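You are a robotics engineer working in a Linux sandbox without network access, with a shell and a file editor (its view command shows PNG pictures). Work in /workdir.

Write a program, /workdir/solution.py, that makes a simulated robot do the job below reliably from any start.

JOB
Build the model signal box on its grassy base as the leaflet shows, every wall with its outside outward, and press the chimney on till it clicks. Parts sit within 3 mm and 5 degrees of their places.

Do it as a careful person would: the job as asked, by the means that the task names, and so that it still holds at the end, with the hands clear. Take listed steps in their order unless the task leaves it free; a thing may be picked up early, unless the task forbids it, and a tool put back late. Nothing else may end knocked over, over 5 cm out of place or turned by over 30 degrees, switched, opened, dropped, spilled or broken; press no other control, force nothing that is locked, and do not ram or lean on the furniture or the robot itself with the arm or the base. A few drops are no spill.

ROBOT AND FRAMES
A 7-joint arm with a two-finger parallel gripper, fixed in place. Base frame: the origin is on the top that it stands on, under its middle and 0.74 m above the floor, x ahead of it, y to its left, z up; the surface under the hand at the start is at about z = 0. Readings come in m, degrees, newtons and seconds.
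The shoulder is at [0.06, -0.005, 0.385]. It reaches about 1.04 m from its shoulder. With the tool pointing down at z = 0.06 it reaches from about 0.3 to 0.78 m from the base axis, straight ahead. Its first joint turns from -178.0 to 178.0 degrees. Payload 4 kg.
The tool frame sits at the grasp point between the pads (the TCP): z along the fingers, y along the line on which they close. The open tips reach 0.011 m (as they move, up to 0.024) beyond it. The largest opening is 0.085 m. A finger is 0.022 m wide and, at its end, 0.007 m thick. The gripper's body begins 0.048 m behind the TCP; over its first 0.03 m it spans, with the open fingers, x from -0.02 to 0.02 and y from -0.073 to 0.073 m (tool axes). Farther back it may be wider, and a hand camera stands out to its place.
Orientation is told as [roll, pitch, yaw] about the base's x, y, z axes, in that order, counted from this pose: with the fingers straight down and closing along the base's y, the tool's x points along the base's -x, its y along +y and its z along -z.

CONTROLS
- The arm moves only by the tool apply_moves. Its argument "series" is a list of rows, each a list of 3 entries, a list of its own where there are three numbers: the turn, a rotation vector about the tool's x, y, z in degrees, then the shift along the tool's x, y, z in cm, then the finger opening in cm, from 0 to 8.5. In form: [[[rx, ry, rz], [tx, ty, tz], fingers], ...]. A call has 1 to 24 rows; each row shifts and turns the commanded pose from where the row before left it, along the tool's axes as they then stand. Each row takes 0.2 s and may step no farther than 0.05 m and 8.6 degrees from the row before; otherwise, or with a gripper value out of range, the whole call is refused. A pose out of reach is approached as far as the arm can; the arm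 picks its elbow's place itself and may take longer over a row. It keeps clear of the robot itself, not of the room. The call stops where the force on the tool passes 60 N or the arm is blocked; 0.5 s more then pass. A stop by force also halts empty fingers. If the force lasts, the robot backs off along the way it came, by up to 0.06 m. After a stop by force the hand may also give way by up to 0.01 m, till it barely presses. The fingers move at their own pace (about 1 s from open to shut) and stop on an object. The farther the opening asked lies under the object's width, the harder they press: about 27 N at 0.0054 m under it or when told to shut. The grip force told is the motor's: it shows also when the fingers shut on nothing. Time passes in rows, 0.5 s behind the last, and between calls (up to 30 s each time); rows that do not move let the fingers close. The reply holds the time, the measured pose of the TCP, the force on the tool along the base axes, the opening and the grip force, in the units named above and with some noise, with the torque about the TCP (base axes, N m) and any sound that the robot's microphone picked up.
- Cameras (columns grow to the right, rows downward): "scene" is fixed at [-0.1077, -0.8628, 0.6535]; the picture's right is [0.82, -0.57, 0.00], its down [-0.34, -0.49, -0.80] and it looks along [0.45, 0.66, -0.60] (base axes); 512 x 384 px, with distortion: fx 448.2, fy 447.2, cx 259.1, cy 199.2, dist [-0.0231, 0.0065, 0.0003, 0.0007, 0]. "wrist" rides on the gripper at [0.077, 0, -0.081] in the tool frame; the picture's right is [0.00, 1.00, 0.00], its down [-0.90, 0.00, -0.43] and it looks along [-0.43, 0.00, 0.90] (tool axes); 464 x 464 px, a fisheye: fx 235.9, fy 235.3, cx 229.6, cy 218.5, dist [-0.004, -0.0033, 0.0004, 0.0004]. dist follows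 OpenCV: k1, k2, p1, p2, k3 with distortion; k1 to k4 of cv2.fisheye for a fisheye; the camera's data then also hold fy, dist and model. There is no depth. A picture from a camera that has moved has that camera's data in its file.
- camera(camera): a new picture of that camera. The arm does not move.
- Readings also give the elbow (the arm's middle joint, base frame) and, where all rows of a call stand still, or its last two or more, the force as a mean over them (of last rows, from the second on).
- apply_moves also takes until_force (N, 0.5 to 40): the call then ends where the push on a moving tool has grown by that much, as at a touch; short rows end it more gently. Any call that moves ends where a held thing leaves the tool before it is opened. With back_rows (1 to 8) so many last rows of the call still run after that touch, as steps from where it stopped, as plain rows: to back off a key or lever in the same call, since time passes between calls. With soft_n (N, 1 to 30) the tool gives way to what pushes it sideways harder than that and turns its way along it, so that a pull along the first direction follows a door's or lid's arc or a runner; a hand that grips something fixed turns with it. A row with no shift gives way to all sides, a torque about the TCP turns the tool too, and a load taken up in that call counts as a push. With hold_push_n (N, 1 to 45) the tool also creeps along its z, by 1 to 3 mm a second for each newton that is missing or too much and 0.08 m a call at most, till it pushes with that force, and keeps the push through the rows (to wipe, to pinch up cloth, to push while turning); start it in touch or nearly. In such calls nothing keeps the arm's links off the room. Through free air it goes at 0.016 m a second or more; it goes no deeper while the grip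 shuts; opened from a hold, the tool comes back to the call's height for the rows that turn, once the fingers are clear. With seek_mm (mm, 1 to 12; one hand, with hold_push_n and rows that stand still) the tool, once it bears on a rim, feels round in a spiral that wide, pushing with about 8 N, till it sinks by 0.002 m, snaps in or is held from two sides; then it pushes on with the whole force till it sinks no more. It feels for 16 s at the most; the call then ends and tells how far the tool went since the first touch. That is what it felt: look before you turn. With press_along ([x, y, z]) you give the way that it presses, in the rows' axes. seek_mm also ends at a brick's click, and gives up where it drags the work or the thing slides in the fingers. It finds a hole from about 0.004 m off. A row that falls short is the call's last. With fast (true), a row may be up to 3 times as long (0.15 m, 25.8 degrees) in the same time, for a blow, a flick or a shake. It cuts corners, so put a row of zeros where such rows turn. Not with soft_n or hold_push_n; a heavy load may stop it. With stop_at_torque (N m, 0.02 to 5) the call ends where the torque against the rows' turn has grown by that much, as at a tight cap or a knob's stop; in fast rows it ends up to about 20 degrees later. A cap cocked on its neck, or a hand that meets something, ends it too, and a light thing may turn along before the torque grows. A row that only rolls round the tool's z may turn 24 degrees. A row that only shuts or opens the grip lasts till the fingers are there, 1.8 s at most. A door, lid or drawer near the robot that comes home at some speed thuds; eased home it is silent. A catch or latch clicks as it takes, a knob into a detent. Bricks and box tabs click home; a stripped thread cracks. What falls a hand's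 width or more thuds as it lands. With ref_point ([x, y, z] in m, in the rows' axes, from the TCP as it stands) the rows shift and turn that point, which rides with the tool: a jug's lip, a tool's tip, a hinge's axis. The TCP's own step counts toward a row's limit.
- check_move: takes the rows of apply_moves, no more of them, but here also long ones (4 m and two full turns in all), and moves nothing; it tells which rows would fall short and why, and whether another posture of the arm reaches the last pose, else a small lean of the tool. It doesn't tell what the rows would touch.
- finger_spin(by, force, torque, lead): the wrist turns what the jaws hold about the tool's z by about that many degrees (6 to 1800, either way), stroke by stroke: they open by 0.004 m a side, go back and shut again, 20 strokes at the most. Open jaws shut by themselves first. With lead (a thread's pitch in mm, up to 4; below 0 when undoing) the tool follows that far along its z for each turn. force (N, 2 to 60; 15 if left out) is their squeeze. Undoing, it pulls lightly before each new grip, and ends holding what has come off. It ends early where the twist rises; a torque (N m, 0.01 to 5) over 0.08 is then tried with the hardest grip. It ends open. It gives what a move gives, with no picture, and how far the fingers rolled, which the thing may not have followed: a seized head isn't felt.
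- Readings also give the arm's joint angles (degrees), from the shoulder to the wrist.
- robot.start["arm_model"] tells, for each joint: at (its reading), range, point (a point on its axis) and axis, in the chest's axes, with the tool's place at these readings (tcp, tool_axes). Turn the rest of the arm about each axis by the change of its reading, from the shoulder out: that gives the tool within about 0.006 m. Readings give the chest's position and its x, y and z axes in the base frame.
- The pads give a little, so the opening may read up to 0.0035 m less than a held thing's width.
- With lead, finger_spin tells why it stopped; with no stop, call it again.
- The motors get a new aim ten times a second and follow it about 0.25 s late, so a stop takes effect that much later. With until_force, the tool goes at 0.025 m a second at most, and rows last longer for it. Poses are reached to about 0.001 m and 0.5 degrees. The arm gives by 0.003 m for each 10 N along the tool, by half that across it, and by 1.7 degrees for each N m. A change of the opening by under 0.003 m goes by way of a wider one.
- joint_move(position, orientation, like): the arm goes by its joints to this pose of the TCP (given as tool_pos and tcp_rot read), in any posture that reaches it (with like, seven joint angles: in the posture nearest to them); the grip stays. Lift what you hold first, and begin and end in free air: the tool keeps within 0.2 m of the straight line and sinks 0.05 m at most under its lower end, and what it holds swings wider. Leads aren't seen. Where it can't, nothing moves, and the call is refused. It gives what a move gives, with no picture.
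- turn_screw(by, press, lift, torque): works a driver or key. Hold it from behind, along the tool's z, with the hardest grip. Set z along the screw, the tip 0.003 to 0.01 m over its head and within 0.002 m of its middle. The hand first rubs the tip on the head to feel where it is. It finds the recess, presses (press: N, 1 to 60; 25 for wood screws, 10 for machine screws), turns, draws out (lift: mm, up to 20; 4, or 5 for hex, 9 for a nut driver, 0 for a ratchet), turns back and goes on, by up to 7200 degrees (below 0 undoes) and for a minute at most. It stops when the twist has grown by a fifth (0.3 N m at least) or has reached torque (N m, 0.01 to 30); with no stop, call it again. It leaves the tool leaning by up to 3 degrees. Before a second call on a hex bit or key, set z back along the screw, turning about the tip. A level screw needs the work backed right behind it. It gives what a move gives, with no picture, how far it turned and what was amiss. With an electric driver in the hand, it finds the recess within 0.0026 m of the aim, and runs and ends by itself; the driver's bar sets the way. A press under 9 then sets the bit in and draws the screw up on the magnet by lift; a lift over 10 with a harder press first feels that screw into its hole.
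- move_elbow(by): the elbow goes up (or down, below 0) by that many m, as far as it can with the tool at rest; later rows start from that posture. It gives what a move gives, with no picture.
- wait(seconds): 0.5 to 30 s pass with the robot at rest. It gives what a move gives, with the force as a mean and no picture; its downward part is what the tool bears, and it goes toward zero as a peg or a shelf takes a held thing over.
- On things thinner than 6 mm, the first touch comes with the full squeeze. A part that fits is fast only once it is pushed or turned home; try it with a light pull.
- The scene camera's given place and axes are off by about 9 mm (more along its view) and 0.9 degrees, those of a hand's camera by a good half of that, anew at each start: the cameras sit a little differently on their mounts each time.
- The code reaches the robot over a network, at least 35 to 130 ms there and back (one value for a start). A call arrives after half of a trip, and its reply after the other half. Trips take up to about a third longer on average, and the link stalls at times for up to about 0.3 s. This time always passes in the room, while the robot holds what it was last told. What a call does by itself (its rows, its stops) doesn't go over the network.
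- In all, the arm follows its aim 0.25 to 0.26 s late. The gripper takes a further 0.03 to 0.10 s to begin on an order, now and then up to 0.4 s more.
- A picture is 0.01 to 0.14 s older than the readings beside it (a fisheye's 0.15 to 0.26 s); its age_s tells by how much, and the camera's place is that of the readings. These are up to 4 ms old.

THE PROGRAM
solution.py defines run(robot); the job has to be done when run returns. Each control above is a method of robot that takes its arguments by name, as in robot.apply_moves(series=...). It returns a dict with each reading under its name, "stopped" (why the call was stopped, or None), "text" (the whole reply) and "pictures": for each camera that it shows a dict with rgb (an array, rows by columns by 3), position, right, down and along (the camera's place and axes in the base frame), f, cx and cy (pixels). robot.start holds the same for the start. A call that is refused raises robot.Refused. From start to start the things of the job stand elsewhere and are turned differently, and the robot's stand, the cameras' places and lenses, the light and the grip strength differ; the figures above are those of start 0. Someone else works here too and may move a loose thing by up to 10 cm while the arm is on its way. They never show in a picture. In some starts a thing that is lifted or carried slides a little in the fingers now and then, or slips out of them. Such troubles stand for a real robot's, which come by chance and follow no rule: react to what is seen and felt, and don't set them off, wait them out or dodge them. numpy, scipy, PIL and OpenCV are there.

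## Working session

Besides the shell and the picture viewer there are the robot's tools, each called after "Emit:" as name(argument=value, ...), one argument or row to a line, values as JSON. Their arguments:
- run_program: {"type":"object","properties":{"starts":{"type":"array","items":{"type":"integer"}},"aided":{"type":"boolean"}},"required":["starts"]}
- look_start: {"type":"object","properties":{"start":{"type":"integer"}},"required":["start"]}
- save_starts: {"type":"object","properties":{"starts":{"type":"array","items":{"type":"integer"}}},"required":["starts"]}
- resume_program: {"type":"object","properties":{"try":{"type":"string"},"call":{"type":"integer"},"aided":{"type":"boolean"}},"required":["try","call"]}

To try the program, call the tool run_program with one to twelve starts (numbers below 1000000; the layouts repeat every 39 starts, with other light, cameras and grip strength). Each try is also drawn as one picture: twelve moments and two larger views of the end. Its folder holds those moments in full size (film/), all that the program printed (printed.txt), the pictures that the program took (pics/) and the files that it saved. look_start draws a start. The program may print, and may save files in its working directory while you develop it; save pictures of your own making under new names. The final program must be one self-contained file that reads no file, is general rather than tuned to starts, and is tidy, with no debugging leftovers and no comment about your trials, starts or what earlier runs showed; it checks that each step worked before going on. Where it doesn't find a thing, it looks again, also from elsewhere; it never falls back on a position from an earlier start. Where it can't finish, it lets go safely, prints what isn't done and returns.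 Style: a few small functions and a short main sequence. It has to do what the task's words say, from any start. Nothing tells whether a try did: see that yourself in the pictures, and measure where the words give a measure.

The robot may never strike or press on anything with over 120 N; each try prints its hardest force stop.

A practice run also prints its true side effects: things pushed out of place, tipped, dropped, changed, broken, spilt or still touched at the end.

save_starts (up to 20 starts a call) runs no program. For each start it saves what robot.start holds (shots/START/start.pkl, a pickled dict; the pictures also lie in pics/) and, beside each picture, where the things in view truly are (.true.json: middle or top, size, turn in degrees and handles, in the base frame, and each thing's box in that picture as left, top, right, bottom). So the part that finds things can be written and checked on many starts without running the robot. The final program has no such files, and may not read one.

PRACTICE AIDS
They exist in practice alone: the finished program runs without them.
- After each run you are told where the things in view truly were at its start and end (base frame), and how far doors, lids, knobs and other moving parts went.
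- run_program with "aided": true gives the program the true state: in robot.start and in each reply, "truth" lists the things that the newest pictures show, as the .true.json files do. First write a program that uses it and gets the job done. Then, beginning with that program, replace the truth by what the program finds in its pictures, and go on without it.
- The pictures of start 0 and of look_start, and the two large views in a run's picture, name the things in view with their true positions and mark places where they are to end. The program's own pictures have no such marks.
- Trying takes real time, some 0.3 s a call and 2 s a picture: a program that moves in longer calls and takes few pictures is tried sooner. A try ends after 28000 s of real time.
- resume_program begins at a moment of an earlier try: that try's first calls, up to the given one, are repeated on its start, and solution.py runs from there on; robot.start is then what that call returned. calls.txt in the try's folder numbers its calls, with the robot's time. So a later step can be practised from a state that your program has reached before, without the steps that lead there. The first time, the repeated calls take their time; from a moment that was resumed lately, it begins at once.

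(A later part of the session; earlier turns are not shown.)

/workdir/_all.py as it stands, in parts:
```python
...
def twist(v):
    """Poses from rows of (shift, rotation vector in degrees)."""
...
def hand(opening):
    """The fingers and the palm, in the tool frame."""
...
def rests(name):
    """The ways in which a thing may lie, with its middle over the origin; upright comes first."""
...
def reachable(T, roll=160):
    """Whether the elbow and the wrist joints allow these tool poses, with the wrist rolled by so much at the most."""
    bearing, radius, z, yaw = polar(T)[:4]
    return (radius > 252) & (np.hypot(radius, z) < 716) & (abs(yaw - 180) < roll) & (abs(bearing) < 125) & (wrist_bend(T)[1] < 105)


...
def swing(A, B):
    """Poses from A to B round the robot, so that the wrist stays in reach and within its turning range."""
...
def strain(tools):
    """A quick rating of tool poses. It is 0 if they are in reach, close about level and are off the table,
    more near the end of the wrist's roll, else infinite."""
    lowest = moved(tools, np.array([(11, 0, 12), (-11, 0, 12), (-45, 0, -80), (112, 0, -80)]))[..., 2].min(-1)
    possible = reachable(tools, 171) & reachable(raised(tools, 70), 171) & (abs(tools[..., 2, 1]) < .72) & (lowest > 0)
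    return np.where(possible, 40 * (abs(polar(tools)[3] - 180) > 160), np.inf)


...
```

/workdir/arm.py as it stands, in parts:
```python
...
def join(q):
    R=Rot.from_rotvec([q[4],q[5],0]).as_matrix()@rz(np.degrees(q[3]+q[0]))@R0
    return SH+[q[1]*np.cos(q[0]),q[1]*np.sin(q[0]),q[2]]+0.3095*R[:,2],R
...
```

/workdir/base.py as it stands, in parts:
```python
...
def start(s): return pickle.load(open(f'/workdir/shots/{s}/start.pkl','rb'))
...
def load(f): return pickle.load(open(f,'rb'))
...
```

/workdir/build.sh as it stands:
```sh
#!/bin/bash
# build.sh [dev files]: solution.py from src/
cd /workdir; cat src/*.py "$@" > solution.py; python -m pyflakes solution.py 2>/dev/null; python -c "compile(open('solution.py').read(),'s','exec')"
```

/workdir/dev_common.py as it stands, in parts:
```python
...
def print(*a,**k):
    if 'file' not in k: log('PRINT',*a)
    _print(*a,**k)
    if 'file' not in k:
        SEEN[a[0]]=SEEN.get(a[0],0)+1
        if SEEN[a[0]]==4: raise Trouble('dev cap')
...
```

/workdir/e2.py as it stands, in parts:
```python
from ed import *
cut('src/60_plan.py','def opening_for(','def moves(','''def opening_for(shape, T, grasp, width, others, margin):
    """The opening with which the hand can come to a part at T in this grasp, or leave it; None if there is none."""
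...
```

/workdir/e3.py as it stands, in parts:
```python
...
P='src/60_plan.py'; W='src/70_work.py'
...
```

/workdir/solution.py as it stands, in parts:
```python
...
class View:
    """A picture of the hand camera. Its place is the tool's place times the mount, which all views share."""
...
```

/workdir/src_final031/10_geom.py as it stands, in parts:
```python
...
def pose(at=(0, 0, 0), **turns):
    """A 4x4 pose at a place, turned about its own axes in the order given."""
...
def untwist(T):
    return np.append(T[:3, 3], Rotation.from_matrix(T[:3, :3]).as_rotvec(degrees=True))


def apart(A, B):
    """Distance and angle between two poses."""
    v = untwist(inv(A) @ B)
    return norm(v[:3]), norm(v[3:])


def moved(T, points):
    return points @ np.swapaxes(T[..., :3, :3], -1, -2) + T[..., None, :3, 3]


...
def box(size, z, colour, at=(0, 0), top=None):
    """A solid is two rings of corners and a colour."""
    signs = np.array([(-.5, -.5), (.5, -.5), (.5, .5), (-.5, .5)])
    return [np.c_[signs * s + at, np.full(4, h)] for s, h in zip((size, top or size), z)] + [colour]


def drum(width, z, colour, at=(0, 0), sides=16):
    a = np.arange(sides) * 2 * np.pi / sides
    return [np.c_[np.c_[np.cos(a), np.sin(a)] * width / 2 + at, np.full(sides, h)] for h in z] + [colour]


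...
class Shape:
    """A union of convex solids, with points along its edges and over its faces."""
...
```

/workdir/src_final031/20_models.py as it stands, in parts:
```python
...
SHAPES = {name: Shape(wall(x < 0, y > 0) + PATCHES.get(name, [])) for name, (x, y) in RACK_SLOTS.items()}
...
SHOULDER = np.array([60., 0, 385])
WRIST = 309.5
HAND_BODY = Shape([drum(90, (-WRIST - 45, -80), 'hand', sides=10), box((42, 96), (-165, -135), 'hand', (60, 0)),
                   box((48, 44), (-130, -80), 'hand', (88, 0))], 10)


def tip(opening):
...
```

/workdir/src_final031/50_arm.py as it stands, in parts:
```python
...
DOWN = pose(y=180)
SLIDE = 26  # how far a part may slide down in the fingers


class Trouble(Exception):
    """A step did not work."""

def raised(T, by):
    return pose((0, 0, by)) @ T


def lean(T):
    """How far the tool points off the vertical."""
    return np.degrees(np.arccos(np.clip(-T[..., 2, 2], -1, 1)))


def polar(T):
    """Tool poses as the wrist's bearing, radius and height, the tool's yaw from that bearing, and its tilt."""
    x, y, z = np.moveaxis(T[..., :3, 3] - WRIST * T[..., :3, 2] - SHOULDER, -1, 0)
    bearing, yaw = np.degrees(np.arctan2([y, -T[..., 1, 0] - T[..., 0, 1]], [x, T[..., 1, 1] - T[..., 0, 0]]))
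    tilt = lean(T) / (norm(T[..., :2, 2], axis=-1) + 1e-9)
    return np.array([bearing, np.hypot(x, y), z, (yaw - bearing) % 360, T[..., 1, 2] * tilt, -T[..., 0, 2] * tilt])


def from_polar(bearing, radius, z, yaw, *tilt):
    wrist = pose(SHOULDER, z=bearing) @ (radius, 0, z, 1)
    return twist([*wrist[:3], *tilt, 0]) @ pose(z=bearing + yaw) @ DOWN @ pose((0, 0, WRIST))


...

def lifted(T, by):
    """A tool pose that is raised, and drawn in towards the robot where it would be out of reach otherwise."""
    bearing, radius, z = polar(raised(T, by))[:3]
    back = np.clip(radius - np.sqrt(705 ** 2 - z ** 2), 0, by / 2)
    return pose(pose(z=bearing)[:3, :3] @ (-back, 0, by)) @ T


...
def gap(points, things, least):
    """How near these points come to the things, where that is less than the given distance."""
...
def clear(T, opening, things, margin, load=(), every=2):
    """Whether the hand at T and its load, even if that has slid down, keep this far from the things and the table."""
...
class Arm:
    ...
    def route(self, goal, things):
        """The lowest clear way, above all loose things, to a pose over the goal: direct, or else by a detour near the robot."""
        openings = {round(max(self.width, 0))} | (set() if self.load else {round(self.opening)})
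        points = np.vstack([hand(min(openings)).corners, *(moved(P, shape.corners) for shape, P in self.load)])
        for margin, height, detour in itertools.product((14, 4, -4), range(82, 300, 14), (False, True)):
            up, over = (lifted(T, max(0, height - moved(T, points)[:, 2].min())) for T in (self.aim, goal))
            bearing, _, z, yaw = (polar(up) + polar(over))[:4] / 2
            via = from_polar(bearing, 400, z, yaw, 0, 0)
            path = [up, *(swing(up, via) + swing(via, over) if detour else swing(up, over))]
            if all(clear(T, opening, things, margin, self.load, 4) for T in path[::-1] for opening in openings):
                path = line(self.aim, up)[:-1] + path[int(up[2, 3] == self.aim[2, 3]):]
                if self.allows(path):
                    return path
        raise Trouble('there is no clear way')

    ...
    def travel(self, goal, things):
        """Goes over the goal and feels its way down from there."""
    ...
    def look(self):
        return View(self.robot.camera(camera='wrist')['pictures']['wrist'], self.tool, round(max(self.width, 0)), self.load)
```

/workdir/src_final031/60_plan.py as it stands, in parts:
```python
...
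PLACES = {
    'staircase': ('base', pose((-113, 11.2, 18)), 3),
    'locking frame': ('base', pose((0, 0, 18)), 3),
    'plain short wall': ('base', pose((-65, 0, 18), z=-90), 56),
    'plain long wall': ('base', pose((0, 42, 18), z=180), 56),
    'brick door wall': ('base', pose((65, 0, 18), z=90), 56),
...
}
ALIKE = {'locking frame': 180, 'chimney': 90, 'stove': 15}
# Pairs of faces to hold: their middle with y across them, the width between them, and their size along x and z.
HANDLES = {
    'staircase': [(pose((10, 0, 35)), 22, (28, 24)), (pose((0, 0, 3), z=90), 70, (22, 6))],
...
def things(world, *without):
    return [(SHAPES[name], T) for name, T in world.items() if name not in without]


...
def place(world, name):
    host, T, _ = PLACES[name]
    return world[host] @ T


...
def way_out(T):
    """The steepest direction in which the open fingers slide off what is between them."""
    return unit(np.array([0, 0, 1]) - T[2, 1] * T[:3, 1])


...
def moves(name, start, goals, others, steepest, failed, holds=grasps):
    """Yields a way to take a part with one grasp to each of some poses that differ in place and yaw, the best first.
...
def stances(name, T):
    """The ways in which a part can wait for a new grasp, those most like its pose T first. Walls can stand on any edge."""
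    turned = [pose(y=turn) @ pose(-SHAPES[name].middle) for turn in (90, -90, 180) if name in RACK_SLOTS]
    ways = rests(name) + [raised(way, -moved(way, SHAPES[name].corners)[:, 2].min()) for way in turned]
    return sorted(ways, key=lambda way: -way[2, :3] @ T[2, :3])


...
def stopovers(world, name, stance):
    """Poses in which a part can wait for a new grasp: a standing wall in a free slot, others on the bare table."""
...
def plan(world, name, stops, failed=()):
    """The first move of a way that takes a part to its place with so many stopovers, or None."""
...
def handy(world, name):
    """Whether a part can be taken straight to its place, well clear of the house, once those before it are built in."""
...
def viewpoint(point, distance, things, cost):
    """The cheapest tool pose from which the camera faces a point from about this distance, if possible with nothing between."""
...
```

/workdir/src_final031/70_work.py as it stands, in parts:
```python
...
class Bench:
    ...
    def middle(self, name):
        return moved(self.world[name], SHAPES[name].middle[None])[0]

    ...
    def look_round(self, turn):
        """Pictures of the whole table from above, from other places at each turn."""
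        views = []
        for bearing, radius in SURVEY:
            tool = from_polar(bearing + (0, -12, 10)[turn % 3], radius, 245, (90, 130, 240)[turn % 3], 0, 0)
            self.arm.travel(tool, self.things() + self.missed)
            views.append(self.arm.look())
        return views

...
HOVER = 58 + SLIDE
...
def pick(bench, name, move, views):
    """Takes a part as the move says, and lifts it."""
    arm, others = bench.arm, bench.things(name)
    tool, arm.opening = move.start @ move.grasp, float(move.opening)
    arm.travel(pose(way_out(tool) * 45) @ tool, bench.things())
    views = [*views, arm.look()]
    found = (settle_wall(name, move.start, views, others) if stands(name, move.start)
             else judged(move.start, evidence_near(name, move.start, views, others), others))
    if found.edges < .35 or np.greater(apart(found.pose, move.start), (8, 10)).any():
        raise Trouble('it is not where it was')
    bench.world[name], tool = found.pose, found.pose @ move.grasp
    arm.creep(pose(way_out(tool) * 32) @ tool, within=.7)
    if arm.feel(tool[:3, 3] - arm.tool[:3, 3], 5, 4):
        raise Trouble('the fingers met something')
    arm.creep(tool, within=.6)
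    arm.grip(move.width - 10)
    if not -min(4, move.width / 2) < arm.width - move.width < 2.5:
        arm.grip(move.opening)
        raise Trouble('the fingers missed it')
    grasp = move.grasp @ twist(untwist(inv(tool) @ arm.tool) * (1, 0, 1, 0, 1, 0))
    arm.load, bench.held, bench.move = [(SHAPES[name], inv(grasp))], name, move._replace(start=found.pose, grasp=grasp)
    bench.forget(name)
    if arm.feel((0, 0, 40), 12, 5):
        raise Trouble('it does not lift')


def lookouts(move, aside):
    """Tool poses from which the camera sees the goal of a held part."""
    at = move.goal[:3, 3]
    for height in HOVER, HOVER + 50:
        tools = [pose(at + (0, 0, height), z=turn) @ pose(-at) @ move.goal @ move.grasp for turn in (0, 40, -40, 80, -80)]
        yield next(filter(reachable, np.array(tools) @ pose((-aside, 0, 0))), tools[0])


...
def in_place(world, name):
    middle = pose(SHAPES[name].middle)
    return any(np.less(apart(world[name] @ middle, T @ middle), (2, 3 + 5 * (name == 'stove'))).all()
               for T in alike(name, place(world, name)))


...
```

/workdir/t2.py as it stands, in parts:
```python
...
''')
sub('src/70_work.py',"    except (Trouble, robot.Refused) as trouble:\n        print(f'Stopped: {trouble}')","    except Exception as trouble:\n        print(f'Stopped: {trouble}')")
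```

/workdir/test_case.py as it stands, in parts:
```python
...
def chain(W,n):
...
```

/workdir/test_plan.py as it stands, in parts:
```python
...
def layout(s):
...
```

View /workdir/pics/a.png

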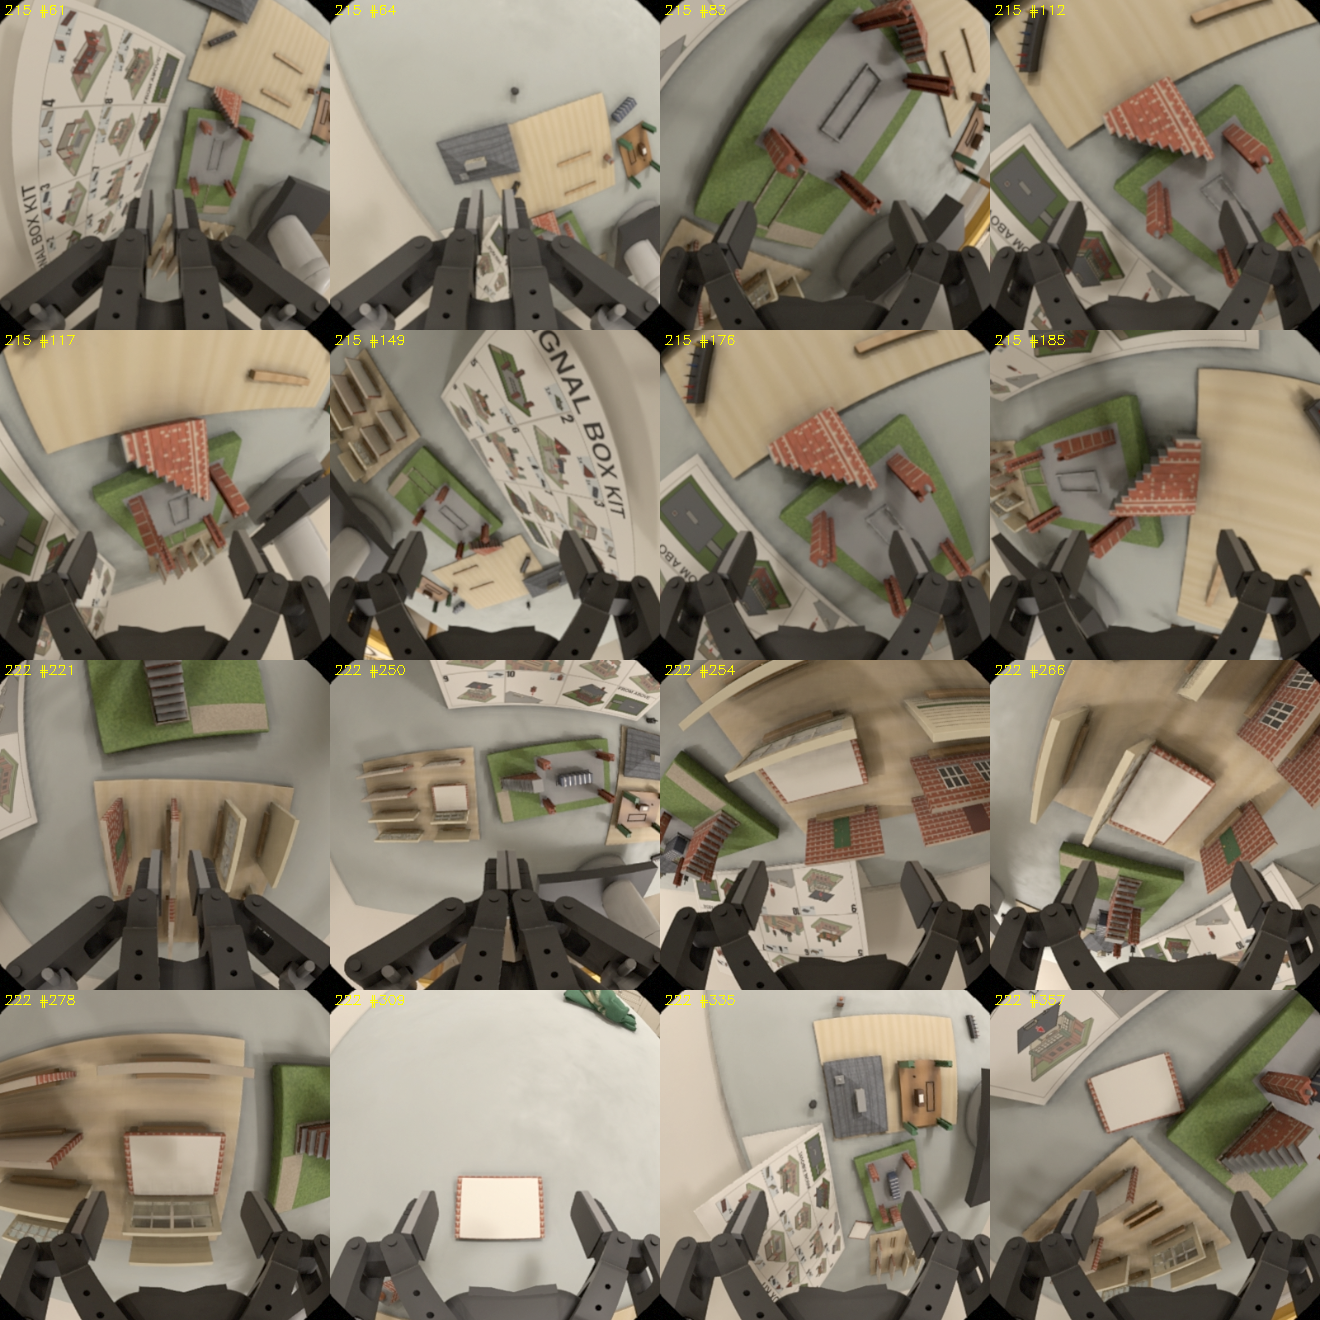

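```bash
cd /workdir; python3 - <<'EOF'
def sub(f,a,b):
    s=open(f).read(); assert s.count(a)==1,(f,a,s.count(a)); open(f,'w').write(s.replace(a,b))
sub('src/20_models.py',"""WRIST = 309.5
HAND_BODY = Shape([drum(90, (-WRIST - 45, -80), 'hand', sides=10), box((42, 96), (-165, -135), 'hand', (60, 0)),
                   box((48, 44), (-130, -80), 'hand', (88, 0))], 10)
""","""WRIST = 309.5
SWAY = 20  # spare room round the wrist, which swings far when the hand turns a little
HAND_BODY = Shape([drum(90 + 2 * SWAY, (-WRIST - 45, -WRIST + 15), 'hand', sides=10), drum(90, (-WRIST + 15, -80), 'hand', sides=10),
                   box((42, 96), (-165, -135), 'hand', (60, 0)), box((48, 44), (-130, -80), 'hand', (88, 0))], 10)
""")
sub('src/50_arm.py','''def lifted(T, by):
    """A tool pose that is raised, and drawn in towards the robot where it would be out of reach otherwise."""
    bearing, radius, z = polar(raised(T, by))[:3]
    back = np.clip(radius - np.sqrt(705 ** 2 - z ** 2), 0, by / 2)
''','''def lifted(T, by, cornered):
    """A tool pose that is raised, and drawn in towards the robot where it is cornered or would be out of reach otherwise."""
    bearing, radius, z = polar(raised(T, by))[:3]
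    back = by / 2 if cornered else np.clip(radius - np.sqrt(705 ** 2 - z ** 2), 0, by / 2)
''')
sub('src/50_arm.py','''        for margin, height, detour in itertools.product((14, 4, -4), range(82, 300, 14), (False, True)):
            up, over = (lifted(T, max(0, height - moved(T, points)[:, 2].min())) for T in (self.aim, goal))
''','''        for cornered, margin, height, detour in itertools.product((False, True), (14, 4, -4), range(82, 300, 14), (False, True)):
            up, over = (lifted(T, max(0, height - moved(T, points)[:, 2].min()), cornered and T is not goal) for T in (self.aim, goal))
''')
sub('src/70_work.py','''            self.arm.travel(tool, self.things() + self.missed)
            views.append(self.arm.look())
''','''            if clear(tool, 85, self.things(), 0):
                self.arm.travel(tool, self.things() + self.missed)
                views.append(self.arm.look())
''')
sub('src/70_work.py','''    if found.edges < .35 or np.greater(apart(found.pose, move.start), (8, 10)).any():
        raise Trouble('it is not where it was')
    bench.world[name], tool = found.pose, found.pose @ move.grasp
''','''    start = found.pose @ pose(z=untwist(inv(found.pose) @ move.start)[5] * (name in ROUND))
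    if (found.edges < .35 or np.greater(apart(start, move.start), (8, 10)).any()
            or not clear(start @ move.grasp, move.opening, others, 4 - SWAY)):
        raise Trouble('it is not where it was')
    bench.world[name], tool = start, start @ move.grasp
''')
sub('src/70_work.py',"move._replace(start=found.pose, grasp=grasp)","move._replace(start=start, grasp=grasp)")
sub('src/70_work.py',"(2, 3 + 5 * (name == 'stove'))","(2, 3 + 5 * (name in ROUND))")
sub('src/60_plan.py',"""'chimney': 90, 'stove': 15}
""","""'chimney': 90, 'stove': 15}
ROUND = {'stove'}
""")
EOF
sed -n 1,60p src/10_geom.py | grep -n "def untwist" -A6; grep -n "def apart" -A5 src/10_geom.py
cat > test_seq.py <<'EOF'
from test_plan import *
class Fake(Arm):
    def __init__(s): s.aim,s.load,s.width,s.opening=from_polar(0,400,245,90,0,0),[],85,85
    def allows(s,path): p=polar(np.array(path)); return (np.hypot(p[1],p[2])<725).all() and (p[1]>245).all()
    def go(s,T,th): s.route(T,th); s.aim=T; s.width=s.width if s.load else s.opening
def do(A,W,n,m,final):
    A.opening=85; A.go(viewpoint(moved(W[n],SHAPES[n].middle[None])[0],130+SHAPES[n].radius/2,things(W),lambda T:0),things(W))
    t=m.start@m.grasp; A.opening=m.opening; A.go(pose(way_out(t)*45)@t,things(W))
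    A.aim,A.load,A.width=raised(t,40),[(SHAPES[n],inv(m.grasp))],m.width
    if final: A.go(next(lookouts(m,100 if SHAPES[n].radius>80 else 0)),things(W,n))
    A.go(raised(m.goal@m.grasp,HOVER),things(W,n)); A.load=[]; A.width=A.opening=m.release; A.aim=raised(m.goal@m.grasp,60); W[n]=m.goal
    g=min(gap(moved(T@m.grasp,HAND_BODY.points),[(SHAPES['room'],W['room'])],99) for T in (m.start,m.goal))
    a,b=lean(t),lean(m.goal@m.grasp)
    return f"{n[:7]}{'' if final else '*'} {a:.0f}/{b:.0f}"+(f' g{g:.0f}' if g<20 else '')+'; ' if not final or max(a,b)>25 or g<20 else ''
for s in map(int,sys.argv[1:]):
    W=layout(s); o=f'{s}: '; A=Fake(); t0=time.time()
    for n in 'stove','lever frame','chimney':
        try:
            if n in W and not handy(W,n):
                m=next((m for way in (rests(n)[0],stances(n,W[n])[0]) for m in moves(n,W[n],stopovers(W,n,way),things(W,n),62,[])),None)
                o+=do(A,W,n,m,False) if m else f'({n} stays) '
        except Trouble as e: o+=f'!!aside {n}: {e} '; A=Fake()
    for n in PLACES:
        if n not in W: o+=f'[{n} missing] '; W[n]=place(W,n); continue
        try:
            for k in range(4):
                for stops in range(4):
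                    m=plan(W,n,stops)
                    if m: break
                else: raise Trouble('no grasp')
                o+=do(A,W,n,m,not stops)
                if not stops: break
        except Trouble as e: o+=f'!!{n}: {e} '; W[n]=place(W,n); A=Fake()
    print(o,round(time.time()-t0),flush=True)
EOF
(timeout 550 python3 test_seq.py $(seq 0 2 38) > o1 2>&1 &  timeout 550 python3 test_seq.py $(seq 1 2 37) > o2 2>&1; wait); sort -n o1 o2
```

```text
40:def untwist(T):
41-    return np.append(T[:3, 3], Rotation.from_matrix(T[:3, :3]).as_rotvec(degrees=True))
42-
43-
44-def apart(A, B):
45-    """Distance and angle between two poses."""
46-    v = untwist(inv(A) @ B)
44:def apart(A, B):
45-    """Distance and angle between two poses."""
46-    v = untwist(inv(A) @ B)
47-    return norm(v[:3]), norm(v[3:])
48-
49-
0:  32
1: chimney* 6/6;  33
2: lever f 6/6 g18;  16
3:  35
4:  22
5:  28
6: boarded* 24/24;  33
7: (stove stays) stove* 48/42 g13;  39
8:  11
9:  12
10: boarded 36/36; short g 30/30;  17
11:  35
12:  11
13:  14
14: boarded* 30/30; long bo* 6/6;  10
15:  10
16:  34
17: lever f* 36/36;  18
18: stairca* 30/60;  22
19: stairca* 30/30;  12
20: boarded* 24/24;  44
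21: boarded* 24/24; long bo* 6/6;  7
22:  9
23: stove* 0/0; boarded 30/30;  24
24: (stove stays) stove* 0/0; stove* 33/60; boarded* 24/24; chimney 6/6 g17;  74
25: chimney* 42/48; stove 6/6 g8; boarded 48/48; chimney 0/0 g8;  18
26:  12
27: stairca* 42/48;  28
28: chimney* 0/0 g8; chimney 0/0 g8;  37
29: lever f* 48/42;  15
30:  16
31: locking* 54/36;  27
32: boarded 30/30;  11
33: chimney* 60/30;  9
34: locking* 0/0; locking* 30/60; boarded 30/30;  17
35: boarded 30/30;  27
36:  27
37: lever f* 0/0 g14; lever f* 0/0 g14; lever f* 36/54;  28
38:  40
```

```bash
cd /workdir; cat > v13.py <<'EOF'
import sys; sys.argv=sys.argv[:1]
from test_seq import *
_,View.mount=pickle.load(open('w219.pkl','rb')); W=pickle.load(open('w219b.pkl','rb')); room=[(SHAPES['room'],W['room'])]
for b,r in ((53,667),(56,690),(58,700)):
    A=Fake(); A.aim=from_polar(b,r,-41,155,-22,23); A.width=A.opening=28
    p=A.route(from_polar(-10,400,245,90,0,0),things(W)); print('gap',round(gap(moved(A.aim,HAND_BODY.points),room,99)),[round(gap(moved(T,HAND_BODY.points),room,99)) for T in p[:7]])
for yaw in range(0,360,45):
    w=dict(W); w['stove']=pose((340,440,0),z=yaw)@rests('stove')[1]; A=Fake(); o=''
    for k in range(4):
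        stops,m=next(((s,m) for s in range(4) if (m:=plan(w,'stove',s))),(0,None))
        o+=do(A,w,'stove',m,not stops) if m else 'NONE'
        if not stops: break
    print(yaw,o)
print([len(rests(n)) for n in ('stove','chimney','lever frame','locking frame','staircase')])
EOF
python3 v13.py & SIDE=2 timeout 500 python3 test_seq.py 25 29 31 34 37 18 27 > o2 2>&1; wait; cat o2; ./build.sh; md5sum solution.py; cp solution.py final_034.py; diff final_031.py solution.py; python3 -m pyflakes solution.py 2>&1 | head
```

```text
gap -7 [7, 22, 57, 95, 87, 73, 63]
gap -20 [-20, -18, -4, 10, 24, 57, 93]
gap -20 [-20, -20, -20, -8, 6, 21, 54]
0 stove* 48/42 g17; 
45 stove* 48/42 g17; 
90 stove* 36/54; 
135 stove* 33/60; 
180 stove* 0/0; stove* 30/60 g8; 
225 stove* 33/60; 
270 stove* 48/42 g17; 
315 stove* 48/42 g17; 
[5, 5, 3, 6, 5]
25: !!aside chimney: there is no clear way stove 6/6 g8; boarded 48/48; chimney* 36/54;  50
29: lever f* 36/54;  16
31: locking* 48/42;  35
34: locking* 48/42; boarded 30/30;  17
37: lever f* 0/0; lever f* 36/54;  28
18: stairca* 0/0; stairca* 54/36;  31
27: stairca* 6/6; stairca* 36/54;  34
97f22cb46bd3718b4bc96f494fb1b571  solution.py
254,255c254,256
< HAND_BODY = Shape([drum(90, (-WRIST - 45, -80), 'hand', sides=10), box((42, 96), (-165, -135), 'hand', (60, 0)),
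<                    box((48, 44), (-130, -80), 'hand', (88, 0))], 10)
---
> SWAY = 20  # spare room round the wrist, which swings far when the hand turns a little
> HAND_BODY = Shape([drum(90 + 2 * SWAY, (-WRIST - 45, -WRIST + 15), 'hand', sides=10), drum(90, (-WRIST + 15, -80), 'hand', sides=10),
>                    box((42, 96), (-165, -135), 'hand', (60, 0)), box((48, 44), (-130, -80), 'hand', (88, 0))], 10)
758,759c759,760
< def lifted(T, by):
<     """A tool pose that is raised, and drawn in towards the robot where it would be out of reach otherwise."""
---
> def lifted(T, by, cornered):
>     """A tool pose that is raised, and drawn in towards the robot where it is cornered or would be out of reach otherwise."""
761c762
<     back = np.clip(radius - np.sqrt(705 ** 2 - z ** 2), 0, by / 2)
---
>     back = by / 2 if cornered else np.clip(radius - np.sqrt(705 ** 2 - z ** 2), 0, by / 2)
875,876c876,877
<         for margin, height, detour in itertools.product((14, 4, -4), range(82, 300, 14), (False, True)):
<             up, over = (lifted(T, max(0, height - moved(T, points)[:, 2].min())) for T in (self.aim, goal))
---
>         for cornered, margin, height, detour in itertools.product((False, True), (14, 4, -4), range(82, 300, 14), (False, True)):
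>             up, over = (lifted(T, max(0, height - moved(T, points)[:, 2].min()), cornered and T is not goal) for T in (self.aim, goal))
932a934
> ROUND = {'stove'}
1225,1226c1227,1229
<             self.arm.travel(tool, self.things() + self.missed)
<             views.append(self.arm.look())
---
>             if clear(tool, 85, self.things(), 0):
>                 self.arm.travel(tool, self.things() + self.missed)
>                 views.append(self.arm.look())
1369c1372,1374
<     if found.edges < .35 or np.greater(apart(found.pose, move.start), (8, 10)).any():
---
>     start = found.pose @ pose(z=untwist(inv(found.pose) @ move.start)[5] * (name in ROUND))
>     if (found.edges < .35 or np.greater(apart(start, move.start), (8, 10)).any()
>             or not clear(start @ move.grasp, move.opening, others, 4 - SWAY)):
1371c1376
<     bench.world[name], tool = found.pose, found.pose @ move.grasp
---
>     bench.world[name], tool = start, start @ move.grasp
1381c1386
<     arm.load, bench.held, bench.move = [(SHAPES[name], inv(grasp))], name, move._replace(start=found.pose, grasp=grasp)
---
>     arm.load, bench.held, bench.move = [(SHAPES[name], inv(grasp))], name, move._replace(start=start, grasp=grasp)
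1495c1500
<     return any(np.less(apart(world[name] @ middle, T @ middle), (2, 3 + 5 * (name == 'stove'))).all()
---
>     return any(np.less(apart(world[name] @ middle, T @ middle), (2, 3 + 5 * (name in ROUND))).all()
python3.13: No module named pyflakes
```

```bash
cd /workdir; cat > v14.py <<'EOF'
import sys,os; sys.argv=sys.argv[:1]; os.environ['SIDE']='2'
from test_seq import *
W=layout(25); n='chimney'; A=Fake()
m=next((m for way in (rests(n)[0],stances(n,W[n])[0]) for m in moves(n,W[n],stopovers(W,n,way),things(W,n),62,[])),None)
def go(T,th):
    try: A.route(T,th)
    except Trouble:
        print('from',A.aim[:3,3],polar(A.aim),'to',T[:3,3],polar(T),len(A.load))
        points = np.vstack([hand(16).corners, *(moved(P, shape.corners) for shape, P in A.load)])
        for height in (82,110,138,194,250,292):
            up, over = (lifted(P, max(0, height - moved(P, points)[:, 2].min()),False) for P in (A.aim, T))
            bearing, _, z, yaw = (polar(up) + polar(over))[:4] / 2
            via = from_polar(bearing, 400, z, yaw, 0, 0); path = [up, *(swing(up, via) + swing(via, over))]
            print(height,[''.join(k[:2] for k in W if k!=n and not clear(P,16,[(SHAPES[k],W[k])],-4,A.load,4))[:6]+('' if reachable(P,175) else '!') for P in path],A.allows(path))
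        sys.exit()
    A.aim=T; A.width=A.width if A.load else A.opening
A.go=go; do(A,W,n,m,False)
EOF
python3 v14.py
```

```text
from [ 122.47 -512.69   69.17] [-86.94 666.04 -47.79 166.94  29.54  -5.21] to [518.83 240.   110.32] [  51.52  306.6  -119.93  128.48   -0.    -60.  ] 1
82 ['', '', '', '', 'fl', '', 'ro', 'robo', 'bawipl', 'bawipl', 'bawipl', 'bawipl', 'bawipl', 'bawipl', 'bawipl', 'bawipl', 'bawipl', 'bawipl', 'bawipl', 'bawipl', 'bawipl', 'bawipl', 'bawipl', 'bawipl', 'bawipl', 'bawipl', 'bawipl', '', '', '', ''] True
110 ['', '', '', '', 'fl', '', '', 'ro', 'ro', 'ro', 'ro', '', 'bawipl', 'bawipl', 'bawipl', 'bawipl', 'bawipl', 'bawipl', 'bawipl', 'bawipl', 'bawipl', 'bawipl', 'bawipl', 'bawipl', 'bawipl', '', '', '', '', '', ''] True
138 ['', '', '', '', '', '', '', '', 'ro', '', '', '', '', '', '', '', '', 'ba', 'bawipl', 'bawipl', 'bawipl', 'le', 'le', 'le', 'le', '', '', '', '', '', ''] True
194 ['', '', '', '', '', '', '', '', '', '', '', '', '', '', '', '', '', '', '', 'le', 'le', 'le', 'le', 'le', '', '', '', '', '', '', ''] True
250 ['!', '', '', '', '', '', '', '', '', '', '', '', '', '', '', '', '', '', '', '', '', 'le', 'le', 'le', '', '', '', '', '', '', ''] True
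292 ['!', '!', '', '', '', '', '', '', '', '', '', '', '', '', '', '', '', '', '', '', '', '', '', 'le', '', '', '', '', '', '', ''] True
```

```bash
cd /workdir; md5sum solution.py final_031.py final_034.py; ls runs | tail -3; grep -n "def route" -A18 src/50_arm.py; grep -n "lifted(" src/*.py
```

```text
97f22cb46bd3718b4bc96f494fb1b571  solution.py
d18b8d7274a2e09ca7e245833e09691a  final_031.py
97f22cb46bd3718b4bc96f494fb1b571  final_034.py
ver_32_216.pkl
ver_32_217.pkl
ver_32_218.pkl
163:    def route(self, goal, things):
164-        """The lowest clear way, above all loose things, to a pose over the goal: direct, or else by a detour near the robot."""
165-        openings = {round(max(self.width, 0))} | (set() if self.load else {round(self.opening)})
166-        points = np.vstack([hand(min(openings)).corners, *(moved(P, shape.corners) for shape, P in self.load)])
167-        for cornered, margin, height, detour in itertools.product((False, True), (14, 4, -4), range(82, 300, 14), (False, True)):
168-            up, over = (lifted(T, max(0, height - moved(T, points)[:, 2].min()), cornered and T is not goal) for T in (self.aim, goal))
169-            bearing, _, z, yaw = (polar(up) + polar(over))[:4] / 2
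170-            via = from_polar(bearing, 400, z, yaw, 0, 0)
171-            path = [up, *(swing(up, via) + swing(via, over) if detour else swing(up, over))]
172-            if all(clear(T, opening, things, margin, self.load, 4) for T in path[::-1] for opening in openings):
173-                path = line(self.aim, up)[:-1] + path[int(up[2, 3] == self.aim[2, 3]):]
174-                if self.allows(path):
175-                    return path
176-        raise Trouble('there is no clear way')
177-
178-    def unwind(self, things):
179-        """Brings a wrist that has flipped over, or an elbow that has strayed, back to the usual posture, high over the table."""
180-        yaw = np.clip(polar(self.aim)[3] - self.joints[6] / 2, 10, 350)
181-        there, usual = (from_polar(-50, 330, 200, turn, -19, -16) for turn in (yaw, 180))
src/50_arm.py:50:def lifted(T, by, cornered):
src/50_arm.py:168:            up, over = (lifted(T, max(0, height - moved(T, points)[:, 2].min()), cornered and T is not goal) for T in (self.aim, goal))
```

```bash
cd /workdir; python3 - <<'EOF'
def sub(f,a,b):
    s=open(f).read(); assert s.count(a)==1,(f,a,s.count(a)); open(f,'w').write(s.replace(a,b))
sub('src/50_arm.py','''def lifted(T, by, cornered):
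    """A tool pose that is raised, and drawn in towards the robot where it is cornered or would be out of reach otherwise."""
''','''def lifted(T, points, height, cornered=False):
    """A tool pose that is raised till these points of the tool are at a height,
    and drawn in towards the robot where it is cornered or would be out of reach otherwise."""
    by = max(0, height - moved(T, points)[:, 2].min())
''')
sub('src/50_arm.py','''            up, over = (lifted(T, max(0, height - moved(T, points)[:, 2].min()), cornered and T is not goal) for T in (self.aim, goal))
''','''            up, over = lifted(self.aim, points, height, cornered), lifted(goal, points, height)
''')
sub('src/50_arm.py',"via = from_polar(bearing, 400, z, yaw, 0, 0)","via = lifted(from_polar(bearing, 400, z, yaw, 0, 0), points, height)")
EOF
(SIDE=2 timeout 500 python3 test_seq.py 25 29 31 33 7 24 > o1 2>&1 & (timeout 400 python3 test_seq.py 24 25 18 27 34 37 20 17 10; python3 v13.py | head -3) > o2 2>&1; wait); cat o1 o2; ./build.sh; md5sum solution.py; cp solution.py final_034.py; python3 -c "import solution"; awk 'length>140' solution.py | wc -l
```

```text
Still running in the background as job /tmp/bash_jobs.1000/9b8fd975ec43 (pid 3668).
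```

```bash
cd /workdir; cat o1 o2; ps aux --sort=-%cpu | head -6 | cut -c1-200; uptime
```

```text
25: chimney* 30/60; stove 6/6 g8; boarded 48/48; chimney 0/0 g8;  43
29: lever f* 36/54;  20
31: locking* 48/42;  41
33: (chimney stays) chimney* 6/6; chimney* 60/30;  18
7: (stove stays) !!stove: there is no clear way  51
24: !!aside stove: there is no clear way stove* 48/42; boarded* 24/24; chimney 6/6 g17;  74
24: (stove stays) stove* 0/0; stove* 33/60; boarded* 24/24; chimney 6/6 g17;  133
25: chimney* 42/48; stove 6/6 g8; boarded 48/48; chimney 0/0 g8;  24
18: stairca* 30/60;  29
27: stairca* 42/48;  31
34: locking* 0/0; locking* 30/60; boarded 30/30;  20
37: lever f* 0/0 g14; lever f* 0/0 g14; lever f* 36/54;  36
20: boarded* 24/24;  57
17: lever f* 36/36;  24
10: boarded 36/36; short g 30/30;  20
USER       PID %CPU %MEM    VSZ   RSS TTY      STAT START   TIME COMMAND
root       446  0.8  0.0      0     0 ?        I    12:22   1:18 [kdamond.0]
root         1  0.6  0.3  66172 13360 ?        S<Ll 12:22   1:04 /process_api --firecracker-init --addr 0.0.0.0:2024 --max-ws-buffer-size 32768 --block-local-connections --log-vsock-port 5002 --contro
root        43  0.0  0.0      0     0 ?        SN   12:22   0:04 [khugepaged]
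 14:58:09 up  2:35,  0 users,  load average: 1.04, 1.11, 1.06
```

```bash
cd /workdir; kill 3678; sleep 3; cat /tmp/bash_jobs.1000/9b8fd975ec43/stdout | tail -4; cat > v14.py <<'EOF'
import sys,os; s=int(sys.argv[1]); sys.argv=sys.argv[:1]; os.environ['SIDE']='2'
from test_seq import *
W=layout(s); n='stove'; A=Fake()
if s==24: m=next((m for way in (rests(n)[0],stances(n,W[n])[0]) for m in moves(n,W[n],stopovers(W,n,way),things(W,n),62,[])),None)
else:
    for k in list(PLACES)[:7]: W[k]=place(W,k)
    m=next(m for st in range(4) if (m:=plan(W,n,st)))
def go(T,th):
    try: A.route(T,th)
    except Trouble:
        print(s,'from',A.aim[:3,3],polar(A.aim),'to',T[:3,3],polar(T),len(A.load))
        points = np.vstack([hand(16).corners, *(moved(P, shape.corners) for shape, P in A.load)])
        for height in (82,138,194,250,292):
            up, over = (lifted(P, points, height) for P in (A.aim, T))
            bearing, _, z, yaw = (polar(up) + polar(over))[:4] / 2
            via = lifted(from_polar(bearing, 400, z, yaw, 0, 0),points,height); path = [up, *(swing(up, via) + swing(via, over))]
            print(height,' '.join((''.join(k[:2] for k in W if k!=n and not clear(P,16,[(SHAPES[k],W[k])],-4,A.load,4))[:4] or '.')+('' if reachable(P,175) else '!') for P in path),A.allows(path),np.hypot(*polar(np.array(path))[1:3]).max().round())
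        sys.exit()
    A.aim=T; A.width=A.width if A.load else A.opening
A.go=go; print(do(A,W,n,m,False))
EOF
timeout 200 python3 v14.py 7 > o1 2>&1 & timeout 200 python3 v14.py 24 > o2 2>&1; wait; cat o1 o2
```

```text
gap -20 [-20, -20, -20, -8, 6, 21, 54]
9ce65fcb6186b944160ae7c05f063bac  solution.py
4
7 from [ 113.54 -337.2    66.69] [-117.34  384.13 -111.21  298.34    0.84  -47.99] to [469.35 216.19 113.47] [ 37.64 647.7  -41.53 202.36 -36.37  21.  ] 1
82 . . . . . . . . . . . . . le le le le le lero lero lero lero lero lero ro ro . True 649.0
138 . . . . . . . . . . . . . . . le le le lero lero lero lero lero ro ro ro . True 648.0
194 . . . . . . . . . . . . . . . . le le lero lero lero lero ro ro ro ro . True 651.0
250 . . . . . . . . . . . . . . . . . . ro ro ro ro ro ro ro ro .! True 660.0
292 . . . . . . . . . . . . . . . . . . ro ro ro ro ro ro ro ro! .! True 669.0
24 from [ 462.53 -516.     66.69] [ -71.51  544.08 -111.21  251.51    0.    -48.  ] to [358.69 440.   113.47] [ 41.02 670.39 -41.53 138.98   0.    42.  ] 1
82 . . . . . le le le le le . . . le le le le le le le lero ro ro ro ro ro ro . . True 672.0
138 . . . . . . le le . . . . . . . le le le le le ro ro ro ro ro ro ro . . True 671.0
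194 . . . . . . . . . . . . . . . . . . . le ro ro ro ro ro ro ro . . True 674.0
250 . . . . . . . . . . . . . . . . . . . . ro ro ro ro ro ro ro . .! True 682.0
292 . . . . . . . . . . . . . . . . . . . . ro ro ro ro ro ro ro! .! .! True 691.0
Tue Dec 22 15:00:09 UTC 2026bash: kill: (3678) - No such process
```

```bash
cd /workdir; python3 - <<'EOF'
def sub(f,a,b):
    s=open(f).read(); assert s.count(a)==1,(f,a,s.count(a)); open(f,'w').write(s.replace(a,b))
sub('src/50_arm.py','''        for cornered, margin, height, detour in itertools.product((False, True), (14, 4, -4), range(82, 300, 14), (False, True)):
            up, over = lifted(self.aim, points, height, cornered), lifted(goal, points, height)
            bearing, _, z, yaw = (polar(up) + polar(over))[:4] / 2
            via = lifted(from_polar(bearing, 400, z, yaw, 0, 0), points, height)
            path = [up, *(swing(up, via) + swing(via, over) if detour else swing(up, over))]
''','''        for cornered, margin, (height, shares) in itertools.product((False, True), (14, 4, -4), ROUTES):
            up, over = lifted(self.aim, points, height, cornered), lifted(goal, points, height)
            between = [(1 - share) * polar(up)[:4] + share * polar(over)[:4] for share in shares]
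            detour = [lifted(from_polar(bearing, 400, z, yaw, 0, 0), points, height) for bearing, _, z, yaw in between]
            path = [up, *itertools.chain(*map(swing, [up, *detour], [*detour, over]))]
''')
sub('src/50_arm.py','''SLIDE = 26  # how far a part may slide down in the fingers
''','''SLIDE = 26  # how far a part may slide down in the fingers
HEIGHTS = range(82, 300, 14)
# Heights to travel at, each with the shares of the way at which the hand comes in near the robot.
ROUTES = [*itertools.product(HEIGHTS, [(), (.5,)]), *itertools.product(HEIGHTS, [(0, 1)])]
''')
EOF
timeout 200 python3 v14.py 7 > o1 2>&1 & timeout 200 python3 v14.py 24 > o2 2>&1; wait; cat o1 o2
cat > v15.py <<'EOF'
# random pairs of clear tool poses: is there a route between them?
import sys,os; seed=int(sys.argv[1]); sys.argv=sys.argv[:1]
from test_seq import *
r=np.random.default_rng(seed); bad=n=0; t0=time.time(); worst=0
while time.time()-t0<100:
    W=layout(int(r.choice([20,24,7,32,27]))); 
    for k in list(PLACES)[:r.integers(15)]: W[k]=place(W,k)
    th=things(W); P=[]
    while len(P)<8:
        a=r.uniform(0,6.3); T=twist([r.uniform(0,630),r.uniform(-680,560),15,*(r.uniform(0,60)*np.array([np.cos(a),np.sin(a)])),0])@pose(z=r.uniform(0,360))@DOWN@pose((0,0,-20))
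        if strain(T)<np.inf and all(clear(raised(T,h),28,th,1) for h in (0,12,30,60)): P.append(raised(T,45))
    for a,b in zip(P,P[1:]):
        A=Fake(); A.aim=a; A.width=A.opening=16; A.load=[(SHAPES['chimney'],pose((0,0,30),y=180))]; n+=1; t=time.time()
        try:
            p=[a,*A.route(b,th)]; assert all(np.less(apart(X,Y),(50,8.6)).all() for X,Y in zip(p,p[1:]))
        except Trouble: bad+=1; print(a[:3,3].round(),polar(a).round(),b[:3,3].round(),polar(b).round())
        worst=max(worst,time.time()-t)
print(bad,'of',n,'worst time',round(worst,1))
EOF
timeout 200 python3 v15.py 1 > o1 2>&1 & timeout 200 python3 v15.py 2 > o2 2>&1; wait; tail -8 o1; tail -8 o2
```

```text
stove* 48/42 g13; 
stove* 48/42 g17; 
0 of 189 worst time 6.0
0 of 189 worst time 5.1
```

```bash
cd /workdir; ./build.sh; cp solution.py final_034.py; md5sum solution.py; python3 -c "import solution"
```

```text
a6536de4dcb654a29f55efac4f94acce  solution.py
```

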